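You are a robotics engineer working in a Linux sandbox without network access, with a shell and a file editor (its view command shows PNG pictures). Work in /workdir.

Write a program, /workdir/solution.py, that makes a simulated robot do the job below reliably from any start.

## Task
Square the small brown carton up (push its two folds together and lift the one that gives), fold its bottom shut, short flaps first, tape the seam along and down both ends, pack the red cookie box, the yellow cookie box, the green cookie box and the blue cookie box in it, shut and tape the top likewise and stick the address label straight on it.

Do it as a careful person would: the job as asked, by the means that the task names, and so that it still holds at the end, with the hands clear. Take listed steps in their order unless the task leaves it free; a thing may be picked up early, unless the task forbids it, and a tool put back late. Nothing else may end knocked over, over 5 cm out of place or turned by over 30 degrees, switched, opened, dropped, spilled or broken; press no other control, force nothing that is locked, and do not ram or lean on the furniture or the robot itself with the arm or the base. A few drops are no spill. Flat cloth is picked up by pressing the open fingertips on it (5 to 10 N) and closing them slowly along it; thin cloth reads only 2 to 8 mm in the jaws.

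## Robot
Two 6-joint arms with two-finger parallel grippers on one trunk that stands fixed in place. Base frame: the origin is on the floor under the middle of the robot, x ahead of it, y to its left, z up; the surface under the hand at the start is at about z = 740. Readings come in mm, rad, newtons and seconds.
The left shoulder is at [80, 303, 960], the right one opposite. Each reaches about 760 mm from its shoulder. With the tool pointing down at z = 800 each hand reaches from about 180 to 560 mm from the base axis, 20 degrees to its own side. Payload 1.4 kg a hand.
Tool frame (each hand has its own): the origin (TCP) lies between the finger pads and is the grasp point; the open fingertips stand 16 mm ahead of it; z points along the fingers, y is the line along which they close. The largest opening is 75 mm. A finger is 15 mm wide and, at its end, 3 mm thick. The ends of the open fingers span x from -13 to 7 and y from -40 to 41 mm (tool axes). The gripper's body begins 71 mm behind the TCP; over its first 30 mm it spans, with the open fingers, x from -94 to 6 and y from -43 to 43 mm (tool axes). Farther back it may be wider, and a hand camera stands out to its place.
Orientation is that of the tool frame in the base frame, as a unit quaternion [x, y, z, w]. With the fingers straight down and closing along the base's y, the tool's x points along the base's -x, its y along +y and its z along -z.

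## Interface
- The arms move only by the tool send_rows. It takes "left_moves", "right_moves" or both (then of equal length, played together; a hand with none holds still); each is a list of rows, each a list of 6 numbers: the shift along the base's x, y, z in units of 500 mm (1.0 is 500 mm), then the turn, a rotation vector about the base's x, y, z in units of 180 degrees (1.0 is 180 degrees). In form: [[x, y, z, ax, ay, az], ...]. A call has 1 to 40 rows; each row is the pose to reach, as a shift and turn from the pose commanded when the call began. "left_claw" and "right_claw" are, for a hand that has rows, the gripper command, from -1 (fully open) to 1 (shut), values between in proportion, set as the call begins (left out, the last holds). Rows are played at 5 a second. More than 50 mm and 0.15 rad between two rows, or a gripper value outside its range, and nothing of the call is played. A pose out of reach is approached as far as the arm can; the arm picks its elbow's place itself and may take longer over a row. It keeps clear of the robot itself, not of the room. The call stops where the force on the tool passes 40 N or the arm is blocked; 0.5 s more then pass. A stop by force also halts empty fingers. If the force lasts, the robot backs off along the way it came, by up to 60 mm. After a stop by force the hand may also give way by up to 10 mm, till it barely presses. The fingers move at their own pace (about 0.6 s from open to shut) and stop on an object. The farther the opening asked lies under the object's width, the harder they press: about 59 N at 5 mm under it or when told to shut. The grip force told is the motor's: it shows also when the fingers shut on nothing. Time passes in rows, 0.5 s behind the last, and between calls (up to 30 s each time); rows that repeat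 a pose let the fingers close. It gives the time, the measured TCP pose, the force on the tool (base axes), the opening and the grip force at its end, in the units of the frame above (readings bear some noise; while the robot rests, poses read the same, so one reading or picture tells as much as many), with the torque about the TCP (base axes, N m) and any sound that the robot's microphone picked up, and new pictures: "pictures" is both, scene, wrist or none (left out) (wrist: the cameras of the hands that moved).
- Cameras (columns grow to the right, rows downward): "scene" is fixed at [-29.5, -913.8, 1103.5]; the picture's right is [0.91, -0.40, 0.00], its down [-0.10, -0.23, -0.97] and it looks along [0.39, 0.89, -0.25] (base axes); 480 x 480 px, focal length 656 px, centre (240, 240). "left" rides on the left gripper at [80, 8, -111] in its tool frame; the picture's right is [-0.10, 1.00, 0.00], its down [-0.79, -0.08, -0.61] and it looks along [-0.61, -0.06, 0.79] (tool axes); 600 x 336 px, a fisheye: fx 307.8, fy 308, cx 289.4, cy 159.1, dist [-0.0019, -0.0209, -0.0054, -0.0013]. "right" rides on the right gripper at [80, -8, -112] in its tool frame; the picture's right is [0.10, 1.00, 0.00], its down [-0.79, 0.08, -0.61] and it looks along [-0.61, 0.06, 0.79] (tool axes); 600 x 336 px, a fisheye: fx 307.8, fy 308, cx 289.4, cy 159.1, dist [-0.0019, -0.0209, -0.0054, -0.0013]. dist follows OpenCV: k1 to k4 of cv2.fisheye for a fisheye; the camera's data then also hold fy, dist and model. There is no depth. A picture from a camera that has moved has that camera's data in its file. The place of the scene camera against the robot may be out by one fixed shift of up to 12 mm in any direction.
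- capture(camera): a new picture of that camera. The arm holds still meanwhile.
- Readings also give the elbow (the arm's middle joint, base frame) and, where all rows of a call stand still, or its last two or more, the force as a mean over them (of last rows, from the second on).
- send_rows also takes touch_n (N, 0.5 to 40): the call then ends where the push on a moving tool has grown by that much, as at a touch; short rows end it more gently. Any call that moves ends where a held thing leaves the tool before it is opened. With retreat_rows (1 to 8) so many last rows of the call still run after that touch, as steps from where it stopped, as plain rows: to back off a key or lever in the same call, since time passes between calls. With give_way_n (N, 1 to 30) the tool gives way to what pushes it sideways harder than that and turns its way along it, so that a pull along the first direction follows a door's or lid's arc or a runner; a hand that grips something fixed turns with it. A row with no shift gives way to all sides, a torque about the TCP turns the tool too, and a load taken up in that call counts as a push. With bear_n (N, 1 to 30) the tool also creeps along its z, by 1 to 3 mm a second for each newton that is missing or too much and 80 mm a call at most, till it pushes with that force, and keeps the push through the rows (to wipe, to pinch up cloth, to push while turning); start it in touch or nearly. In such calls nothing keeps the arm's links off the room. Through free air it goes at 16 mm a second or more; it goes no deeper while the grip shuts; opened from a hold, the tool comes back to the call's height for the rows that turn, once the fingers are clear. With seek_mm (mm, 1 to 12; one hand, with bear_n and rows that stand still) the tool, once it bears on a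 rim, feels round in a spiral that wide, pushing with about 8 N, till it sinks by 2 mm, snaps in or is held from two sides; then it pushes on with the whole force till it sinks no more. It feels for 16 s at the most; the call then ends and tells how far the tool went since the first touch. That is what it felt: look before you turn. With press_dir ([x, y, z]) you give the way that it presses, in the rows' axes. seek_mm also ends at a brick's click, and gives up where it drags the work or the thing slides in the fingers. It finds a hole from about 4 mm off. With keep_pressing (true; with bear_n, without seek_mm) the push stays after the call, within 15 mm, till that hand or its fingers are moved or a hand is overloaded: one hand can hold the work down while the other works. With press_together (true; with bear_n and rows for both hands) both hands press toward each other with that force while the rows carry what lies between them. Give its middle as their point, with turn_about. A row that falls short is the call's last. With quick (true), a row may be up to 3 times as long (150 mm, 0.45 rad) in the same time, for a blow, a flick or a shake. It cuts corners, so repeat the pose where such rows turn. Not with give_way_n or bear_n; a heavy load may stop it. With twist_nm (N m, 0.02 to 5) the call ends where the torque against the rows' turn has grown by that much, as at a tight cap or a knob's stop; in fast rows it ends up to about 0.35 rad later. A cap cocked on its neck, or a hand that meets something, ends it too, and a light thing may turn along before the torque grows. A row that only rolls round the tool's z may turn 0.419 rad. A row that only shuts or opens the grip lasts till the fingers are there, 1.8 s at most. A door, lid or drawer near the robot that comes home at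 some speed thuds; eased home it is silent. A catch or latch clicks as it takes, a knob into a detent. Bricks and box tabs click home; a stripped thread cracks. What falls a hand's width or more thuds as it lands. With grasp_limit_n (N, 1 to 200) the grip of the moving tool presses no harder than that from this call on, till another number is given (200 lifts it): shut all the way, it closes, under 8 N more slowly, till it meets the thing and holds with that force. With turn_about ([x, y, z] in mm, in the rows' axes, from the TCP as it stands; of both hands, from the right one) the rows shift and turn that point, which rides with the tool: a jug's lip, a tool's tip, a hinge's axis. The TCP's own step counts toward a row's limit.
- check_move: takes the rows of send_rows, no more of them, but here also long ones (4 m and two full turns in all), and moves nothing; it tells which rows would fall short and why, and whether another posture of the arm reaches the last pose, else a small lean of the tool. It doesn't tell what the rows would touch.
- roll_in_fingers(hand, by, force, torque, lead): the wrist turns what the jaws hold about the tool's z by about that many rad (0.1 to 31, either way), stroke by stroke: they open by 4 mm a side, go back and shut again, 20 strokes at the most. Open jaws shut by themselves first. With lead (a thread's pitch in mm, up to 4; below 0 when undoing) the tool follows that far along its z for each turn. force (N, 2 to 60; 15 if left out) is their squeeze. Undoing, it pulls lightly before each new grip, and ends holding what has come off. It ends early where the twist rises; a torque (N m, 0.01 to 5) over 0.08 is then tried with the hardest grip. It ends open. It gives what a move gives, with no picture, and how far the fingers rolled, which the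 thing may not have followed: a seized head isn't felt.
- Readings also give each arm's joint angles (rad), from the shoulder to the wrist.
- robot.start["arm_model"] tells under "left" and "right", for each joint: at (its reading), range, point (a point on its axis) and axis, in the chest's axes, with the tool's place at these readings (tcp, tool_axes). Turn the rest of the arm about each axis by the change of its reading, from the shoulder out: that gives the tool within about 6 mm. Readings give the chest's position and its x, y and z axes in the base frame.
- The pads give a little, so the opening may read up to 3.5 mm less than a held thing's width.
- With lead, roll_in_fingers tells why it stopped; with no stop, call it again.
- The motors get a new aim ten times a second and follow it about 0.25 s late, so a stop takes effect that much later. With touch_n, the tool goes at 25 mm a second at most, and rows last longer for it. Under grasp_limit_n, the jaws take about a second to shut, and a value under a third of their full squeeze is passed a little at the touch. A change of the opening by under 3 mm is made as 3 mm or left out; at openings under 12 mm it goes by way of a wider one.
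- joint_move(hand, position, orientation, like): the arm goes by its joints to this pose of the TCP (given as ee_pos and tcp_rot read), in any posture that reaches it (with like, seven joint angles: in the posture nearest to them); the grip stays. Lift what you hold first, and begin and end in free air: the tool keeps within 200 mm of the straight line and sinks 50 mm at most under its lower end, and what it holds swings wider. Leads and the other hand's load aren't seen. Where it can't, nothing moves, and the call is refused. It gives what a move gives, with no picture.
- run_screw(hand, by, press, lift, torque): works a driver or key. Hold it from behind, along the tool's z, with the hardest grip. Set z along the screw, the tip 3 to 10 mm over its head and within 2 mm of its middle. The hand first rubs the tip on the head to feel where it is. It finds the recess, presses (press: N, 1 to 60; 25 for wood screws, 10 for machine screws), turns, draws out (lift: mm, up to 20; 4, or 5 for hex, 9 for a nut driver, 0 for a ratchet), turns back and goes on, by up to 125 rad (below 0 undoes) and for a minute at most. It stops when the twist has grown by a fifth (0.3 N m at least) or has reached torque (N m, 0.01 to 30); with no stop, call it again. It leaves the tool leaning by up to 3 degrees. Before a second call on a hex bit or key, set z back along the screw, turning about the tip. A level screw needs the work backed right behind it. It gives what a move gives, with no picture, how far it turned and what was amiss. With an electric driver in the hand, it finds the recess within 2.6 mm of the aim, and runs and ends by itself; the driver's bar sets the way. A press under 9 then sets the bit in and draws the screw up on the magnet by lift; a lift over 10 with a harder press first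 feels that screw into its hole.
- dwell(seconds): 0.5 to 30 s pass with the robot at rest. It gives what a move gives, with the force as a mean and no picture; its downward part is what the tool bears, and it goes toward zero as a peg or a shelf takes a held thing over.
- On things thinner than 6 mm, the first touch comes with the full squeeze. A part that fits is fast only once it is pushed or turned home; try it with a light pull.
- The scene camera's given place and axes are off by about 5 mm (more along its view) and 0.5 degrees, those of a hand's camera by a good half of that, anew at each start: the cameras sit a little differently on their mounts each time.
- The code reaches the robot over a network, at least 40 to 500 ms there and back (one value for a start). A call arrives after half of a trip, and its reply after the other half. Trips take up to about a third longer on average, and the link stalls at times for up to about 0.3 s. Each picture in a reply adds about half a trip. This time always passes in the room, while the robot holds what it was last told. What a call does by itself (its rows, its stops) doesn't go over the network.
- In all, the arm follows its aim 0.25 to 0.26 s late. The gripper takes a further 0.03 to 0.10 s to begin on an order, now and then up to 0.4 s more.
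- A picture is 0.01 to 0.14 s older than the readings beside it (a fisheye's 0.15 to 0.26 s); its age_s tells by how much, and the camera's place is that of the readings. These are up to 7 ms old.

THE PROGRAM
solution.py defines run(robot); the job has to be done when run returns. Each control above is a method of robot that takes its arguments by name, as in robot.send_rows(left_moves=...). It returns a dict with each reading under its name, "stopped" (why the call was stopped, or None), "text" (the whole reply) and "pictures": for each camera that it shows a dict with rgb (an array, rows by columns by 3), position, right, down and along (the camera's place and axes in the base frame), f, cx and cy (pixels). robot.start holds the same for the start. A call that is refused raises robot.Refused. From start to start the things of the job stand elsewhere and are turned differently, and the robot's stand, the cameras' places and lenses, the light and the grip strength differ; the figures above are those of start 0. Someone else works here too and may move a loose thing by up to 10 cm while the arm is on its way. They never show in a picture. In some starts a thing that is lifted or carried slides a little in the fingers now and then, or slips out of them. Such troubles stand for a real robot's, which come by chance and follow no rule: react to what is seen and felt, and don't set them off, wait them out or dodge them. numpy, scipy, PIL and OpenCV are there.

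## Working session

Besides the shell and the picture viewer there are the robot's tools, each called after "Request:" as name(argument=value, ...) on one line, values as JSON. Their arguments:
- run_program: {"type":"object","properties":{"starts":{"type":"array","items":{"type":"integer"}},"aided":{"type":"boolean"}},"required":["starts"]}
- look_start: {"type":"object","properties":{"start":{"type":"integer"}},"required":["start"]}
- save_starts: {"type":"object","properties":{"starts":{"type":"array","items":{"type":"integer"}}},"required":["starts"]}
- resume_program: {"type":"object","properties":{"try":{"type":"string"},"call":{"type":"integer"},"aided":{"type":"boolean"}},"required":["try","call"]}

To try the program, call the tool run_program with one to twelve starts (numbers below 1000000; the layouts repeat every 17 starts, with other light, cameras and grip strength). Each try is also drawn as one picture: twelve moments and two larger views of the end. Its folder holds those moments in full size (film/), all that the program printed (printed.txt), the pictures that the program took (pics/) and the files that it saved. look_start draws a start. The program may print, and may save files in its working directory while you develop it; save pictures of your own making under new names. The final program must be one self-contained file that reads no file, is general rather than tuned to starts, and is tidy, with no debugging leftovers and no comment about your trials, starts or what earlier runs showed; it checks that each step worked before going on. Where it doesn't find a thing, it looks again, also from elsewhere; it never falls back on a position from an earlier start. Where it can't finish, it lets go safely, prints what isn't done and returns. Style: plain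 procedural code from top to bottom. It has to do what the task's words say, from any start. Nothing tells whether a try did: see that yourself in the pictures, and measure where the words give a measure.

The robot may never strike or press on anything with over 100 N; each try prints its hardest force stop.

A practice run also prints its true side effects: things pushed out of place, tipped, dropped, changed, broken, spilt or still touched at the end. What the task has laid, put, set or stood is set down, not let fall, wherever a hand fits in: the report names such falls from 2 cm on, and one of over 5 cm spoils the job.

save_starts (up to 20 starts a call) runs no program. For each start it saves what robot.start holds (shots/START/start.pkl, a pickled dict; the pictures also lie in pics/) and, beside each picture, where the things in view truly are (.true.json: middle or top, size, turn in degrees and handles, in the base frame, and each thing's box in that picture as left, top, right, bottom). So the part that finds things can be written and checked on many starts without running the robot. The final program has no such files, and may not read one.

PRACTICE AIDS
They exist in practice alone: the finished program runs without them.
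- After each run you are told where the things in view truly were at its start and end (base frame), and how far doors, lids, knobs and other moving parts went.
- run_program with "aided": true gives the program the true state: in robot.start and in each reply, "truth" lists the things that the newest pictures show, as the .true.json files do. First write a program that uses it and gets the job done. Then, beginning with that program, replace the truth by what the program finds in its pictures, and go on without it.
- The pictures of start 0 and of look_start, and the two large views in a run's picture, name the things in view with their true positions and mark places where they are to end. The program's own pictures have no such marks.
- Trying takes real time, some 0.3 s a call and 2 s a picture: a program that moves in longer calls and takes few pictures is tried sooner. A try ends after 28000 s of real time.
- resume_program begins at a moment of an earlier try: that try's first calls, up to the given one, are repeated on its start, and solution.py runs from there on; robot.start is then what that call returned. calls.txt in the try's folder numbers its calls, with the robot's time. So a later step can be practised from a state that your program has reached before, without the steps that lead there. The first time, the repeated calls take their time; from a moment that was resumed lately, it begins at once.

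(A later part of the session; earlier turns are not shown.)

```bash
cd /workdir && cat m/c_eye.py m/d_find.py m/e_pose.py m/z_run.py
```

```text
# ---------------------------------------------------------------- seeing

# Hue, half its range and least saturation, in the plane of log(red / green) and log(green / blue).
TINTS = {'brown': (62, 35, .2), 'tape': (58, 15, .6), 'red': (0, 32, .33), 'yellow': (85, 16, .48),
         'green': (135, 37, .24), 'blue': (225, 40, .22)}


def ramp(x):
    return np.clip(.5 + x, 0, 1).astype(np.float32)


def project(view, points):
    """Pixels of points given in the camera's axes; far outside the picture for those it cannot see."""
    r = np.hypot(points[..., 0], points[..., 1]) + 1e-9
    angle = np.arctan2(r, points[..., 2])
    bent = np.where(angle < 1.3, angle * np.polyval(np.r_[view['dist'][::-1], 1], angle ** 2), 9) / r
    return points[..., :2] * bent[..., None] * (view['f'], view['fy']) + (view['cx'] - .5, view['cy'] - .5)


def eye(view):
    """True pose of the camera that took a view."""
    p, R = pose_at(view['hand'], view['q'])
    mount = ARM[view['hand']]['mount']
    return p + R @ (view['seat'][0] + mount[:3]), R @ rotation(mount[3:]) @ view['seat'][1]


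def pixels(view, points):
    p, R = eye(view)
    return project(view, (points - p) @ R)


def sample(plane, at):
    return map_coordinates(plane, [at[..., 1], at[..., 0]], order=1)


def develop(hand, picture):
    """A view: the picture split into colour shares, with a mask of where the robot does not hide the scene."""
    q = read_joints(hand)
    p, R = frames(hand, q)[-1]
    seat = (picture['position'] - p) @ R, R.T @ axes(vec(*picture['along']), vec(*picture['right']))
    view = dict(picture, hand=hand, q=q, seat=seat)
    rgb = cv2.GaussianBlur(picture['rgb'].astype(np.float32), (0, 0), .7)
    hidden = (cv2.blur(rgb.max(2), (5, 5)) < 14).astype(np.uint8)
    plate = np.array([(x, y, z) for x in (-75, 7) for y in (-43, 43) for z in (-70, -88)])
    for corners in (finger_points(opening(hand), 1), finger_points(opening(hand), -1), plate):
        lines = np.linspace(corners[:, None], corners[None], 5).reshape(-1, 3)
        at = project(view, (lines - seat[0]) @ seat[1])
        cv2.fillConvexPoly(hidden, cv2.convexHull(at.astype(np.int32)), 1)
    p, R = eye(view)
    for ball in np.concatenate(body(OTHER[hand], read_joints(OTHER[hand]))):
        centre = (ball[:3] - p) @ R
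        cv2.circle(hidden, project(view, centre).astype(int).tolist(), int(view['f'] * (ball[3] + 6) / length(centre)), 1, -1)
    view['open'] = 1 - cv2.dilate(hidden, np.ones((15, 15), np.uint8)).astype(np.float32)
    tint = -np.diff(np.log(rgb + 4), axis=2)
    dull = (length(tint) < .35) & (view['open'] > 0)
    light = np.log(rgb.mean(2) + 4)
    cast, level = (.7 * np.median(tint[dull], 0), np.percentile(light[dull], 60)) if dull.sum() > 3000 else (0, 4.8)
    hue, saturation = yaw_of((tint - cast).T).T, length(tint - cast)
    for name, (middle, width, least) in TINTS.items():
        view[name] = ramp((width - np.abs(wrap(hue - middle))) / 6) * ramp((saturation - least) / .2)
    view.update(grey=ramp((.22 - saturation) / .2), pale=ramp((light - level + .2) / .5), light=light)
    return view


def look(hand):
    return develop(hand, ask('capture', camera=hand)['pictures'][hand])


def viewpoints(hand, target, wish, spread, room=30):
    """Joint angles, well clear of everything, that put the camera near the point wish with the target in sight."""
    dice = np.random.default_rng(0)
    found = []
    for at in wish + dice.normal(0, spread, (500, 3)) * dice.uniform(.2, 1, (500, 1)):
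        ray = ry(-dice.uniform(18, 27)) @ rx(dice.uniform(-18, 18))
        R = axes(target - at, dice.normal(size=3)) @ ray.T
        q = joints(hand, (at - R @ vec(80, 0, -112), R))
        if np.minimum(q - LOW, HIGH - q).min() > .1:
            found.append(np.r_[q, length(at - wish)])
    found = np.array(found).reshape(-1, 7)
    found = found[clearance(hand, found[:, :6], 75) > room]
    return found[:, :6], found[:, 6]


def look_from(hand, target, offset, spread=60):
    """Views of the target from about this offset: one, or none if the arm cannot get there."""
    qs, miss = viewpoints(hand, target, target + offset, spread)
    cost = miss + 25 * length(qs - read_joints(hand))
    for q in qs[np.argsort(cost)[:3]]:
        if route(hand, joints(hand, aim(hand)), q, 75, 12):
            travel(hand, pose_at(hand, q), jaw=75, hold=1)
            return [look(hand)]
    return []


def first_hit(origin, points, boxes):
    """For the rays from origin through the points: the first box met (-1 for none), and how far along (1 = the point)."""
    reach = np.full((len(boxes) + 1, len(points)), 1e9)
    for k, (centre, R, half) in enumerate(boxes):
        start, step = (origin - centre) @ R, (points - origin) @ R + 1e-9
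        a, b = (-half - start) / step, (half - start) / step
        near, far = np.minimum(a, b).max(1), np.maximum(a, b).min(1)
        reach[k + 1] = np.where((near < far) & (near > 0), near, np.inf)
    return reach.argmin(0) - 1, reach.min(0)


def edge_marks(boxes):
    """Points every 7 mm along the edges of boxes: box number, place in the box and the edge's axis."""
    marks = []
    for k, (_, _, half) in enumerate(boxes):
        for axis in np.flatnonzero(half > 8):
            for s in np.linspace(-1, 1, int(half[axis] / 3.5) + 2)[1:-1]:
                marks += [(k, *np.roll((s, a, b), axis), axis) for a in (-1, 1) for b in (-1, 1)]
    return np.array(marks)


def mark_points(boxes, marks):
    centre, R, half = (np.array(part)[marks[:, 0].astype(int)] for part in zip(*boxes))
    along = R[np.arange(len(R)), :, marks[:, 4].astype(int)]
    return centre + np.einsum('nij,nj->ni', R, marks[:, 1:4] * half), along


def find_outline(view, colour, boxes, others, marks, search):
    """Pair the marks on the boxes' outline with the nearby edge of that colour in the view.

    Gives the marks that found an edge, its pixels, its normals, and how many marks were in sight.
    """
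    p, _ = eye(view)
    points, along = mark_points(boxes, marks)
    aside = unit(np.cross(along, points - p)) * .4
    hits = [first_hit(p, points + s * aside, boxes + others)[0] for s in (1, -1)]
    plus, minus = [(hit >= 0) & (hit < len(boxes)) for hit in hits]
    at = pixels(view, points)
    keep = (plus != minus) & (sample(view['open'], at) > .99)
    marks, points, along, aside, at = (v[keep] for v in (marks, points, along, aside * np.where(plus, -1, 1)[:, None], at))
    normal = unit(pixels(view, points + along) - at) @ [[0, 1], [-1, 0]]
    normal *= np.sign(((pixels(view, points + aside) - at) * normal).sum(1))[:, None]
    steps = np.arange(-search - 3, search + 3.1, .5)
    line = at[:, None] + normal[:, None] * steps[:, None]
    share, seen = sample(view[colour], line), sample(view['open'], line) > .99
    drop = (share[:, :-12] + share[:, 3:-9] - share[:, 9:-3] - share[:, 12:]) / 2 * seen[:, :-12] * seen[:, 12:]
    steps = steps[6:-6]
    best = (drop * (1 - .3 * np.abs(steps) / search)).argmax(1)
    peak = drop[np.arange(len(drop)), best]
    weight = np.maximum(drop - .6 * peak[:, None], 0) * (np.abs(steps - steps[best, None]) < 3) + 1e-9
    edge = at + normal * (weight @ steps / weight.sum(1))[:, None]
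    good = peak > .5
    return marks[good], edge[good], normal[good], len(good)


def fit(views, colour, shape, start, spread, cover, searches=(14, 7, 4)):
    """Fit the numbers x of shape(x), a list of boxes, to the outline of a colour in the views.

    cover(x) lists the boxes that may hide them. Gives x and the share of the outline in sight
    that was found where it should be.
    """
    x = start = vec(*start)
    marks = edge_marks(shape(x))
    for search in searches:
        boxes = shape(x)
        found = [find_outline(view, colour, boxes, cover(x), marks, search) for view in views]

        def misses(x):
            boxes = shape(x)
            return np.concatenate([((pixels(view, mark_points(boxes, m)[0]) - edge) * normal).sum(1)
                                   for view, (m, edge, normal, _) in zip(views, found)])

        def cost(x):
            miss = misses(x)
            return np.r_[miss / (1 + (6 * miss / search) ** 2) ** .35, 4 * (x - start) / spread]

        x = least_squares(cost, x, x_scale=spread, max_nfev=6).x
    show_fit(views, shape(x), found)  #D
    return x, (np.abs(misses(x)) < 2).sum() / max(sum(f[3] for f in found), 20)


def locate(views, pattern, centre, radius, yaws):
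    """Best place for a pattern, and its score from -1 to 1.

    Each part of the pattern is (colour, height, weight, along, across, length, width): a patch that has
    the colour or, with a negative weight, lacks it.
    """
    cell = 4
    half = int(max(np.hypot(abs(u) + a / 2, abs(n) + b / 2) for *_, u, n, a, b in pattern) / cell) + 2
    steps = np.arange(-radius // cell - half, radius // cell + half + 1) * cell
    grid = np.stack(np.meshgrid(centre[0] + steps, centre[1] + steps, [TABLE], indexing='ij'), -1)[:, :, 0]
    votes = {}
    for height in {part[1] for part in pattern}:
        at = [pixels(view, grid + Z * height).astype(np.float32) for view in views]
        seen = [cv2.remap(view['open'], a, None, cv2.INTER_LINEAR) for view, a in zip(views, at)]
        for colour in {part[0] for part in pattern if part[1] == height}:
            shares = [cv2.remap(view[colour], a, None, cv2.INTER_LINEAR) for view, a in zip(views, at)]
            votes[colour, height] = sum((2 * share - 1) * s for share, s in zip(shares, seen)) / (sum(seen) + .1)
    best = (None, -2)
    for yaw in yaws:
        kernels = {key: np.zeros((2 * half + 1,) * 2, np.float32) for key in votes}
        for colour, height, weight, u, n, a, b in pattern:
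            patch = np.stack(np.mgrid[u - a / 2 + 1:u + a / 2:2, n - b / 2 + 1:n + b / 2:2], -1).reshape(-1, 2)
            index = np.round(patch @ rz(yaw)[:2, :2].T / cell).astype(int) + half
            np.add.at(kernels[colour, height], tuple(index.T), weight / len(patch))
        score = sum(cv2.matchTemplate(votes[key], kernels[key], cv2.TM_CCORR) for key in votes)
        i, j = np.unravel_index(score.argmax(), score.shape)
        if score[i, j] > best[1]:
            best = vec(*grid[i + half, j + half, :2], yaw), score[i, j]
    return best[0], best[1] / sum(abs(part[2]) for part in pattern)


# ---------------------------------------------------------------- finding the things

COOKIES = ('red', 'yellow', 'green', 'blue')


def flat_carton(place):
    """Boxes of the flat carton; the place is its middle, and its yaw points to the fold that gives."""
    boxes = [block(place, (u, 0, z), size) for u, z, size in (
        (-75, 1.5, (194, 250, 3)), (75, 9.7, (194, 250, 3)), (-75, 3, (200, 100, 6)), (75, 8.2, (200, 100, 6)))]
    return boxes + [(spot(place, u, 0, z), rz(place[2]) @ ry(-2), vec(72, 122, 1.5)) for u, z in ((-100, 7.1), (100, 4.1))]


def leaflet(place):
    """The leaning leaflet with its prop; the place is its middle, and its yaw points to its back."""
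    return [(spot(place, 0, 0, 133), rz(place[2]) @ ry(36), vec(6, 215, 168)), block(place, (50, 0, 65), (100, 430, 130))]


def blocks(*parts):
    return lambda place: [block(place, centre, size) for centre, size in parts]


def red_of_gun(place):
    hub = [(spot(place, 35, 8, 55), rz(place[2] + yaw), vec(36.5, 15.1, 1)) for yaw in range(0, 180, 45)]
    return hub + [block(place, (-91, -18, 29), (124, 22, 26))]


# How each thing looks: a pattern of patches to locate it, the colour and shape to fit, its other parts, its bulk.
KINDS = {
    'flat': dict(pattern=[('brown', 8, 2, 0, 0, 350, 250)] + [('brown', 8, -.2, 195 * s, 0, 30, 250) for s in (1, -1)]
                 + [('brown', 8, -.2, 0, 145 * s, 350, 30) for s in (1, -1)],
                 colour='brown', shape=flat_carton, rest=blocks(), bulk=blocks(((0, 0, 6), (350, 250, 12)))),
    'gun': dict(pattern=[('red', 35, 2, -91, -18, 120, 20), ('red', 56, 2, 35, 8, 52, 52), ('red', 35, -.3, -175, -18, 20, 20)]
                + [('brown', 56, .3, 35 + u, 8 + n, 14, 14) for u, n in ((46, 0), (-46, 0), (0, 46), (0, -46))],
                colour='red', shape=red_of_gun, rest=blocks(((28, 8, 27), (124, 90, 53))),
                bulk=blocks(((-88, -18, 22), (132, 26, 44)), ((30, 8, 29), (122, 112, 58)), ((118, -35, 29), (72, 60, 58)))),
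    'label': dict(pattern=[('pale', 75, 3, 0, 0, 112, 74), ('pale', 75, -1, 71, 0, 22, 110)]
                  + [('pale', 75, -1, 14, 49 * s, 88, 16) for s in (1, -1)] + [('grey', 75, 1, 26, 0, 116, 116)],
                  colour='pale', shape=blocks(((0, 0, 75), (114, 76, .2))), rest=blocks(),
                  bulk=blocks(((26, 0, 37), (118, 120, 75)), ((0, 0, 75), (114, 76, 2)))),
    'leaflet': dict(pattern=[('brown', z, w, u, n, 30, b) for z, u, row in ((190, 41, (155, 50, -55, -160)), (115, -13, (155, 50, -55)),
                                                                          (40, -68, (102, -104)))
                             for middle in row for w, n, b in ((1, middle, 50), (-.4, middle - 55, 16), (-.4, middle + 55, 16))],
                    bulk=leaflet),
    **{name: dict(pattern=[('grey', 38, 1.5, 0, 0, 44, 26)] + [(name, 38, 1, u, n, 10, 14) for u in (-28, 28) for n in (-18, 18)]
                  + [('brown', 38, .4, 39 * s, 0, 4, 48) for s in (1, -1)]
                  + [(name, 38, -.4, 0, 34 * s, 60, 8) for s in (1, -1)],
                  colour=name, shape=blocks(((0, 0, 19), (70, 54, 38))),
                  rest=blocks(((38.6, 0, 19), (7, 54, 38)), ((-38.6, 0, 19), (7, 54, 38))),
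                  bulk=blocks(((0, 0, 19), (84, 54, 38)))) for name in COOKIES},
}


def put(name, place):
    PLACE[name] = vec(*place)
    SOLID[name] = KINDS[name]['bulk'](place)


def around(name):
    """Boxes of all other things."""
    return [box for other in set(SOLID) - {name, 'table', 'unknown', 'wall'} for box in SOLID[other]]


def find(name, views, centre, radius, yaws=range(0, 360, 5)):
    """Find a thing in the views and note its place. Gives how well it showed, from 0 to 1."""
    kind = KINDS[name]
    place, score = locate(views, kind['pattern'], centre, radius, yaws)
    if score < .3:
        log('not found', name, place, score)  #D
        return 0
    share = score
    if 'shape' in kind:
        place, share = fit(views, kind['colour'], kind['shape'], place, vec(10, 10, 10), lambda x: kind['rest'](x) + around(name))
    put(name, place)
    log(name, place, score, share, miss(name, place))  #D
    return share


def calibrate(views, place):
    """Find the joint offsets and camera mounts with which all views agree on the flat carton."""
    def shape(x):
        for hand, part in zip(HANDS, x[3:].reshape(2, -1)):
            q = solve(hand, vec(350, 300 * SIDE[hand], 850), DOWN)
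            base = frames(hand, q)[-1][0] - frames(hand, q + part[:6])[-1][0] + part[12:]
            ARM[hand].update(offset=part[:6].copy(), mount=part[6:12].copy(), base=base)
        return flat_carton(x)

    per_arm = np.r_[np.radians([.7, .7, .7, 2.5, 2.5, 2.5]), 2, 2, 2, np.radians([.3, .3, .3]), 2.5, 2.5, 2.5]
    x, share = fit(views, 'brown', shape, np.r_[place, np.zeros(30)], np.r_[30, 30, 8, per_arm, per_arm],
                   lambda x: SOLID['trunk'], (45, 25, 12, 6, 4))
    shape(x)
    for hand in HANDS:
        ARM[hand]['aim'] = where(hand) + (0,)
    return x[:3], share


def right_way_round(views, place):
    """The flat carton's place or its half turn, whichever has the dark slots between the upper flaps."""
    def slot_light(place):
        points = np.array([[spot(place, u, s * n, 10) for u in range(-33, -16, 2)] for s in (1, -1) for n in range(58, 118, 6)])
        lines = np.concatenate([sample(view['light'], at)[sample(view['open'], at).min(1) > .99]
                                for view in views for at in [pixels(view, points)]])
        return (lines.min(1) - lines.max(1)).sum() / (len(lines) + 1)

    return min((place, place + (0, 0, 180)), key=slot_light)


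def sweep(hand):
    """Views of this hand's side of the table from high up."""
    views = []
    for swing, reach, yaw in ((25, 270, 95), (25, 270, 25), (-5, 260, -5), (-5, 400, -5), (-35, 400, -35), (-45, 280, -45)):
        travel(hand, (shoulder(hand) + heading(SIDE[hand] * swing) * reach + Z * 5, ori(SIDE[hand] * yaw)), jaw=75, hold=1)
        views.append(look(hand))
    return views


def survey():
    """Look the table over, calibrate both arms on the flat carton and note where everything lies."""
    SOLID['unknown'] = [block((0, 0, 0), (0, 0, 45), (3000, 3000, 90))]
    SOLID['unknown'] += [leaflet((*heading(yaw)[:2] * 620, yaw))[0] for yaw in (-20, 15, 50)]
    SOLID['wall'] = [block((0, 0, 0), (0, 800 * s, 500), (3000, 400, 1000)) for s in (1, -1)]
    views = []
    for hand in reversed(HANDS):
        travel(OTHER[hand], home(OTHER[hand]))
        views += sweep(hand)
    place, score = locate(views, KINDS['flat']['pattern'], (400, 100), 320, range(0, 180, 4))
    if score < .3:
        raise RuntimeError('the flat carton was not found')
    middle = spot(place)
    for hand in HANDS:
        qs = np.concatenate([viewpoints(hand, middle, middle + heading(yaw) * 150 + Z * 290, 70)[0] for yaw in range(0, 360, 72)])
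        chosen = [read_joints(hand)]
        for _ in range(9):
            chosen.append(qs[length((qs[:, None] - chosen) * (1, 1, 1, 1, 1, .5)).min(1).argmax()])
        for q in sorted(chosen[1:], key=lambda q: q[5]):
            if route(hand, joints(hand, aim(hand)), q, 75, 20):
                travel(hand, pose_at(hand, q), hold=1)
                views.append(look(hand))
        travel(hand, home(hand))
    place, share = calibrate(views, right_way_round(views, calibrate(views, place)[0]))
    log('cal', place, share, miss('flat', place))  #D
    for h in HANDS: log(h, np.degrees(ARM[h]['offset']), ARM[h]['base'], ARM[h]['mount'][:3], np.degrees(ARM[h]['mount'][3:]))  #D
    put('flat', place)
    for name in ('leaflet', 'gun', 'label') + COOKIES:
        if not find(name, views, (400, 50), 640):
            raise RuntimeError(f'the {name} was not found')
    del SOLID['unknown']


# ---------------------------------------------------------------- the carton's shape, and poses of the hands

CARTON = {}
GUN = {}
ROLLER = vec(142, -52, 0)
GUN_BALLS = np.array([(x, -18, 0, 15) for x in range(-140, -20, 22)] + [(142, -52, z, 11.5) for z in (-18, 0, 18)]
                     + [(*heading(yaw)[:2] * 34 + (35, 8), z, 22) for yaw in range(0, 360, 45) for z in (-12, 12)]
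                     + [(110, -28, z, 18) for z in (-12, 12)])


def flap_point(hinge, out, fold, radius, off):
    """A point at a radius from a flap's hinge and off its inner face, and the flap's outward normal."""
    R = rz(out) @ ry(-fold)
    return hinge + R @ vec(off, 0, radius), R[:, 0]


def hinge_of(place, side, along=0):
    """A point on the upper hinge of the wall that faces side degrees off the carton's long axis."""
    long_wall = side % 180 != 0
    return spot((place[0], place[1], place[2] + side), 75 if long_wall else 100, along, CARTON['rim'] - 3 * (not long_wall))


def standing_carton(place, folds=(0, 0, 0, 0), shear=0):
    """Walls and upper flaps, with the flaps' folds in the order of the sides 0, 90, 180 and 270."""
    boxes = []
    for k, fold in enumerate(folds):
        long_wall = k % 2
        out = place[2] + 90 * k + shear * (not long_wall)
        hinge = spot(place, up=CARTON['rim'] - 3 * (not long_wall)) + heading(place[2] + 90 * k + shear * long_wall) * (100, 75)[long_wall]
        half = (75, 100)[long_wall]
        height = hinge[2] - TABLE
        boxes.append((hinge + heading(out) * 1.5 - Z * height / 2, rz(out), vec(1.5, half, height / 2)))
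        boxes.append((flap_point(hinge, out, fold, 37.5, 1.5)[0], rz(out) @ ry(-fold), vec(1.5, half - 3, 37.5)))
    return boxes


def pinch(hand, hinge, out, fold, slant, radius):
    """Pose that pinches a flap at a radius from its hinge, the fingers slanted along the flap from the hand's side."""
    R = rz(out) @ ry(-fold) @ rx(-SIDE[hand] * slant)
    return flap_point(hinge, out, fold, radius, 1.5)[0], R @ axes(-Z, Y * SIDE[hand])


def gun_axes(way, lift):
    """Axes of the upright gun that rolls toward the yaw way, its handle leading at the angle lift."""
    return rz(way) @ ry(-lift) @ np.c_[-X, Z, Y]


def gun_pose(roller, R, push=np.zeros(3)):
    """Pose of the right hand that bears the gun with its roller here, pushing with this force."""
    origin = roller - R @ ROLLER
    pose = origin + R @ GUN['grip'][0], R @ GUN['grip'][1]
    return pushing('right', pose, (origin + R @ vec(14, -3, 0), 5 * Z), (roller, push))


def hold_gun(grip):
    GUN['grip'] = grip
    ARM['right']['load'] = np.c_[(GUN_BALLS[:, :3] - grip[0]) @ grip[1], GUN_BALLS[:, 3]]


STEPS = [('finding the things', survey)]
```

```bash
cd /workdir && cat dev/dev.py dev/off.py tools/mk.py
```

```text
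import pickle, base64, zlib, time, traceback
np.set_printoptions(precision=1, suppress=True, linewidth=190)
DEV = dict(n=0, T={}, now={}, off=False, fits=[], opt=OPTIONS, resume=RESUME_DATA, saved={}, low={}, views=[], nfit=0)
def fmt(a): return ('%.1f' % a if abs(a) >= 2 else '%.2f' % a) if isinstance(a, (float, np.floating)) else ' '.join(str(a).split()).replace('[ ', '[')
def log(*a):
    s = '#%d ' % DEV['n'] + ' '.join(map(fmt, a))
    if DEV['off']: print(s)
    else: open('log.txt', 'a').write(s + '\n')
def why(h, q, w=None):
    names = list(SOLID) + ['arm']; g = {k: round(float(clearance(h, q, w, [x for x in names if x != k]))) for k in names}
    return {k: v for k, v in sorted(g.items(), key=lambda x: x[1])[:2]}
def watch(h, pose):
    s = slack(h, pose)
    if s < min(3, DEV['low'].get(h, (9,))[0]): DEV['low'][h] = (s, np.degrees(joints(h, pose)).round())
def show_fit(views, boxes, found):
    ims = []
    for v, (m, e, n, _) in list(zip(views, found))[-(99 if DEV['off'] else 4):]:
        im = v['rgb'].copy(); im[v['open'] < .5] //= 2
        for p in e: cv2.circle(im, np.round(p).astype(int).tolist(), 2, (255, 0, 255), -1)
        for p in pixels(v, mark_points(boxes, m)[0]): cv2.circle(im, np.round(p).astype(int).tolist(), 1, (0, 255, 0), -1)
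        ims.append(im)
    DEV['fits'] = ims
    if not DEV['off'] and ims:
        DEV['nfit'] += 1; cv2.imwrite('fit%03d_%02d.jpg' % (DEV['n'], DEV['nfit'] % 100), np.hstack(ims)[..., ::-1])
def _note(r):
    if r.get('truth') is not None:
        DEV['now'] = {t['name'].replace('small brown carton', 'c').replace(' cookie box', '').replace('red tape ', '').replace('address ', '').strip(): {k: v for k, v in t.items() if k != 'box'} for t in r['truth']}; DEV['T'].update(DEV['now'])
_ask = ask
def ask(control, **a):
    r = _ask(control, **a); DEV['n'] += 1; _note(r)
    odd = [k + ': ' + str(r[k]) for k in r if not k.startswith(('left_', 'right_', 'chest', 'left joints', 'right joints', 'stop')) and k not in ('t', 'text', 'pictures', 'truth', 'taken')]
    if odd or r['stopped']: log('!', r['stopped'] or '', *odd)
    for h, v in DEV['low'].items(): log('low slack', h, *v)
    DEV['low'] = {}
    return r
_develop = develop
def develop(hand, picture):
    if not DEV['off']: DEV['views'].append((DEV['n'], hand, dict(picture, rgb=cv2.imencode('.png', picture['rgb'])[1]), {k: v for k, v in NOW.items() if k not in ('pictures', 'truth', 'text', 'arm_model')}, dict(DEV['T'])))
    return _develop(hand, picture)
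def truth(name):
    t = DEV['T'].get(name)
    return t and '%s%s y%s t%s' % ('' if name in DEV['now'] else '(old)', vec(*t['centre']), t.get('yaw'), t.get('tilt'))
STORES = lambda: {k: v for k, v in globals().items() if k in ('ARM', 'PLACE', 'SOLID', 'CARTON', 'GUN')}
def run(robot):
    begin(robot); _note(robot.start); first = 0
    if DEV['resume']:
        st = pickle.loads(zlib.decompress(base64.b64decode(DEV['resume'])))
        for k, v in STORES().items(): v.clear(); v.update(st.get(k, {}))
        DEV['n'] = st['n']; DEV['T'] = {**st['T'], **DEV['T']}; first = DEV['opt'].get('first', st['step'])
    try:
        for k in range(first, len(STEPS) + 1):
            DEV['saved'][k] = pickle.dumps(dict(STORES(), n=DEV['n'], T=DEV['T'], step=k))
            if k == len(STEPS) or k == DEV['opt'].get('stop'): print('OK to', k, '#', DEV['n']); break
            log('==', k, STEPS[k][0], 't %.0f cpu %.0f' % (NOW['t'], time.process_time())); STEPS[k][1](*STEPS[k][2:])
        if 'probe' in globals(): probe()
    except Exception as e:
        log(traceback.format_exc()[-700:] if not isinstance(e, RuntimeError) else 'FAIL %s %s' % (e, [f.name for f in traceback.extract_tb(e.__traceback__)][1:])); print('FAIL', k, '#', DEV['n'], str(e)[:100])
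    pickle.dump((DEV['saved'], DEV['views'], STORES()), open('state.pkl', 'wb'))
def tplace(name):
    T = DEV['T']
    if name == 'flat':
        if 'c' not in T: return None
        p = vec(*T['c']['centre'][:2], T['c']['yaw']); return vec(*spot(p, 75)[:2], p[2])
    t = T.get({'leaflet': 'carton leaflet'}.get(name, name))
    return t and vec(*t['centre'][:2], t['yaw'] + 90 * (name in ('label', 'leaflet')))
def miss(name, place):
    t = tplace(name)
    if t is None: return ''
    d = place[:3] - t; d[2] = wrap(d[2], 180 if name in COOKIES else 360); return 'miss ' + fmt(d)
# offline use: exec(open('/workdir/dev/off.py').read())
import glob,pickle,time,sys,os
for _f in sorted(glob.glob('/workdir/m/*.py')): exec(compile(open(_f).read(),_f,'exec'))
np.set_printoptions(precision=1, suppress=True, linewidth=190)
exec(compile(open('/workdir/dev/dev.py').read().replace('RESUME_DATA','None').replace('OPTIONS','{}'),'dev.py','exec'))
DEV['off']=True
class _R: pass
def setup(s=0):
    r=_R(); r.start=pickle.load(open(f'/workdir/shots/{s}/start.pkl','rb')); begin(r)
setup()
def mont(ims,c=2,s=1,out='/workdir/view/a.png'):
    ims=[cv2.resize(np.ascontiguousarray(i if i.ndim==3 else np.dstack([np.clip(i*255,0,255)]*3)).astype(np.uint8),None,fx=s,fy=s,interpolation=cv2.INTER_AREA) for i in ims]
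    ims+=[ims[0]*0]*(-len(ims)%c)
    cv2.imwrite(out,np.vstack([np.hstack(ims[i:i+c]) for i in range(0,len(ims),c)])[...,::-1])
def dq(h,pose): return np.degrees(joints(h,pose)).round()
def load(t,lo=0,hi=1e9,step=None):
    saved,raw,st=pickle.load(open(glob.glob(f'/workdir/runs/{t}/state.pkl')[-1],'rb'))
    if step is not None: st=pickle.loads(saved[step])
    for k,v in STORES().items(): v.clear(); v.update(st.get(k,{}))
    out=[]
    for n,h,p,now,T in raw:
        if lo<=n<=hi:
            NOW.update(now); v=develop(h,dict(p,rgb=cv2.imdecode(p['rgb'],1))); v.update(n=n,T=T); out.append(v); DEV['T']=T
    return out
# mk.py [try=090_start0 step=3] [stop=5] [probe=file] | final
import sys,glob,pickle,zlib,base64
o=dict(a.split('=') for a in sys.argv[1:] if '=' in a)
src=''.join(open(f).read() for f in sorted(glob.glob('/workdir/m/*.py')))
if 'final' in sys.argv:
    src=''.join(l for l in src.splitlines(True) if not l.rstrip().endswith('#D')).rstrip()+'\n'
else:
    res='None'
    if 'try' in o:
        b=pickle.load(open(f"/workdir/runs/{o['try']}/state.pkl",'rb'))[0][int(o['step'])]
        res=repr(base64.b64encode(zlib.compress(b)).decode()); print('resume',o['try'],'call',pickle.loads(b)['n'])
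    src+=open('/workdir/dev/dev.py').read().replace('RESUME_DATA',res).replace('OPTIONS',repr({k:int(v) for k,v in o.items() if k in ('stop','first')}))
    if 'probe' in o: src+=open('/workdir/dev/'+o['probe']+'.py').read()
compile(src,'solution.py','exec'); open('/workdir/solution.py','w').write(src)
```

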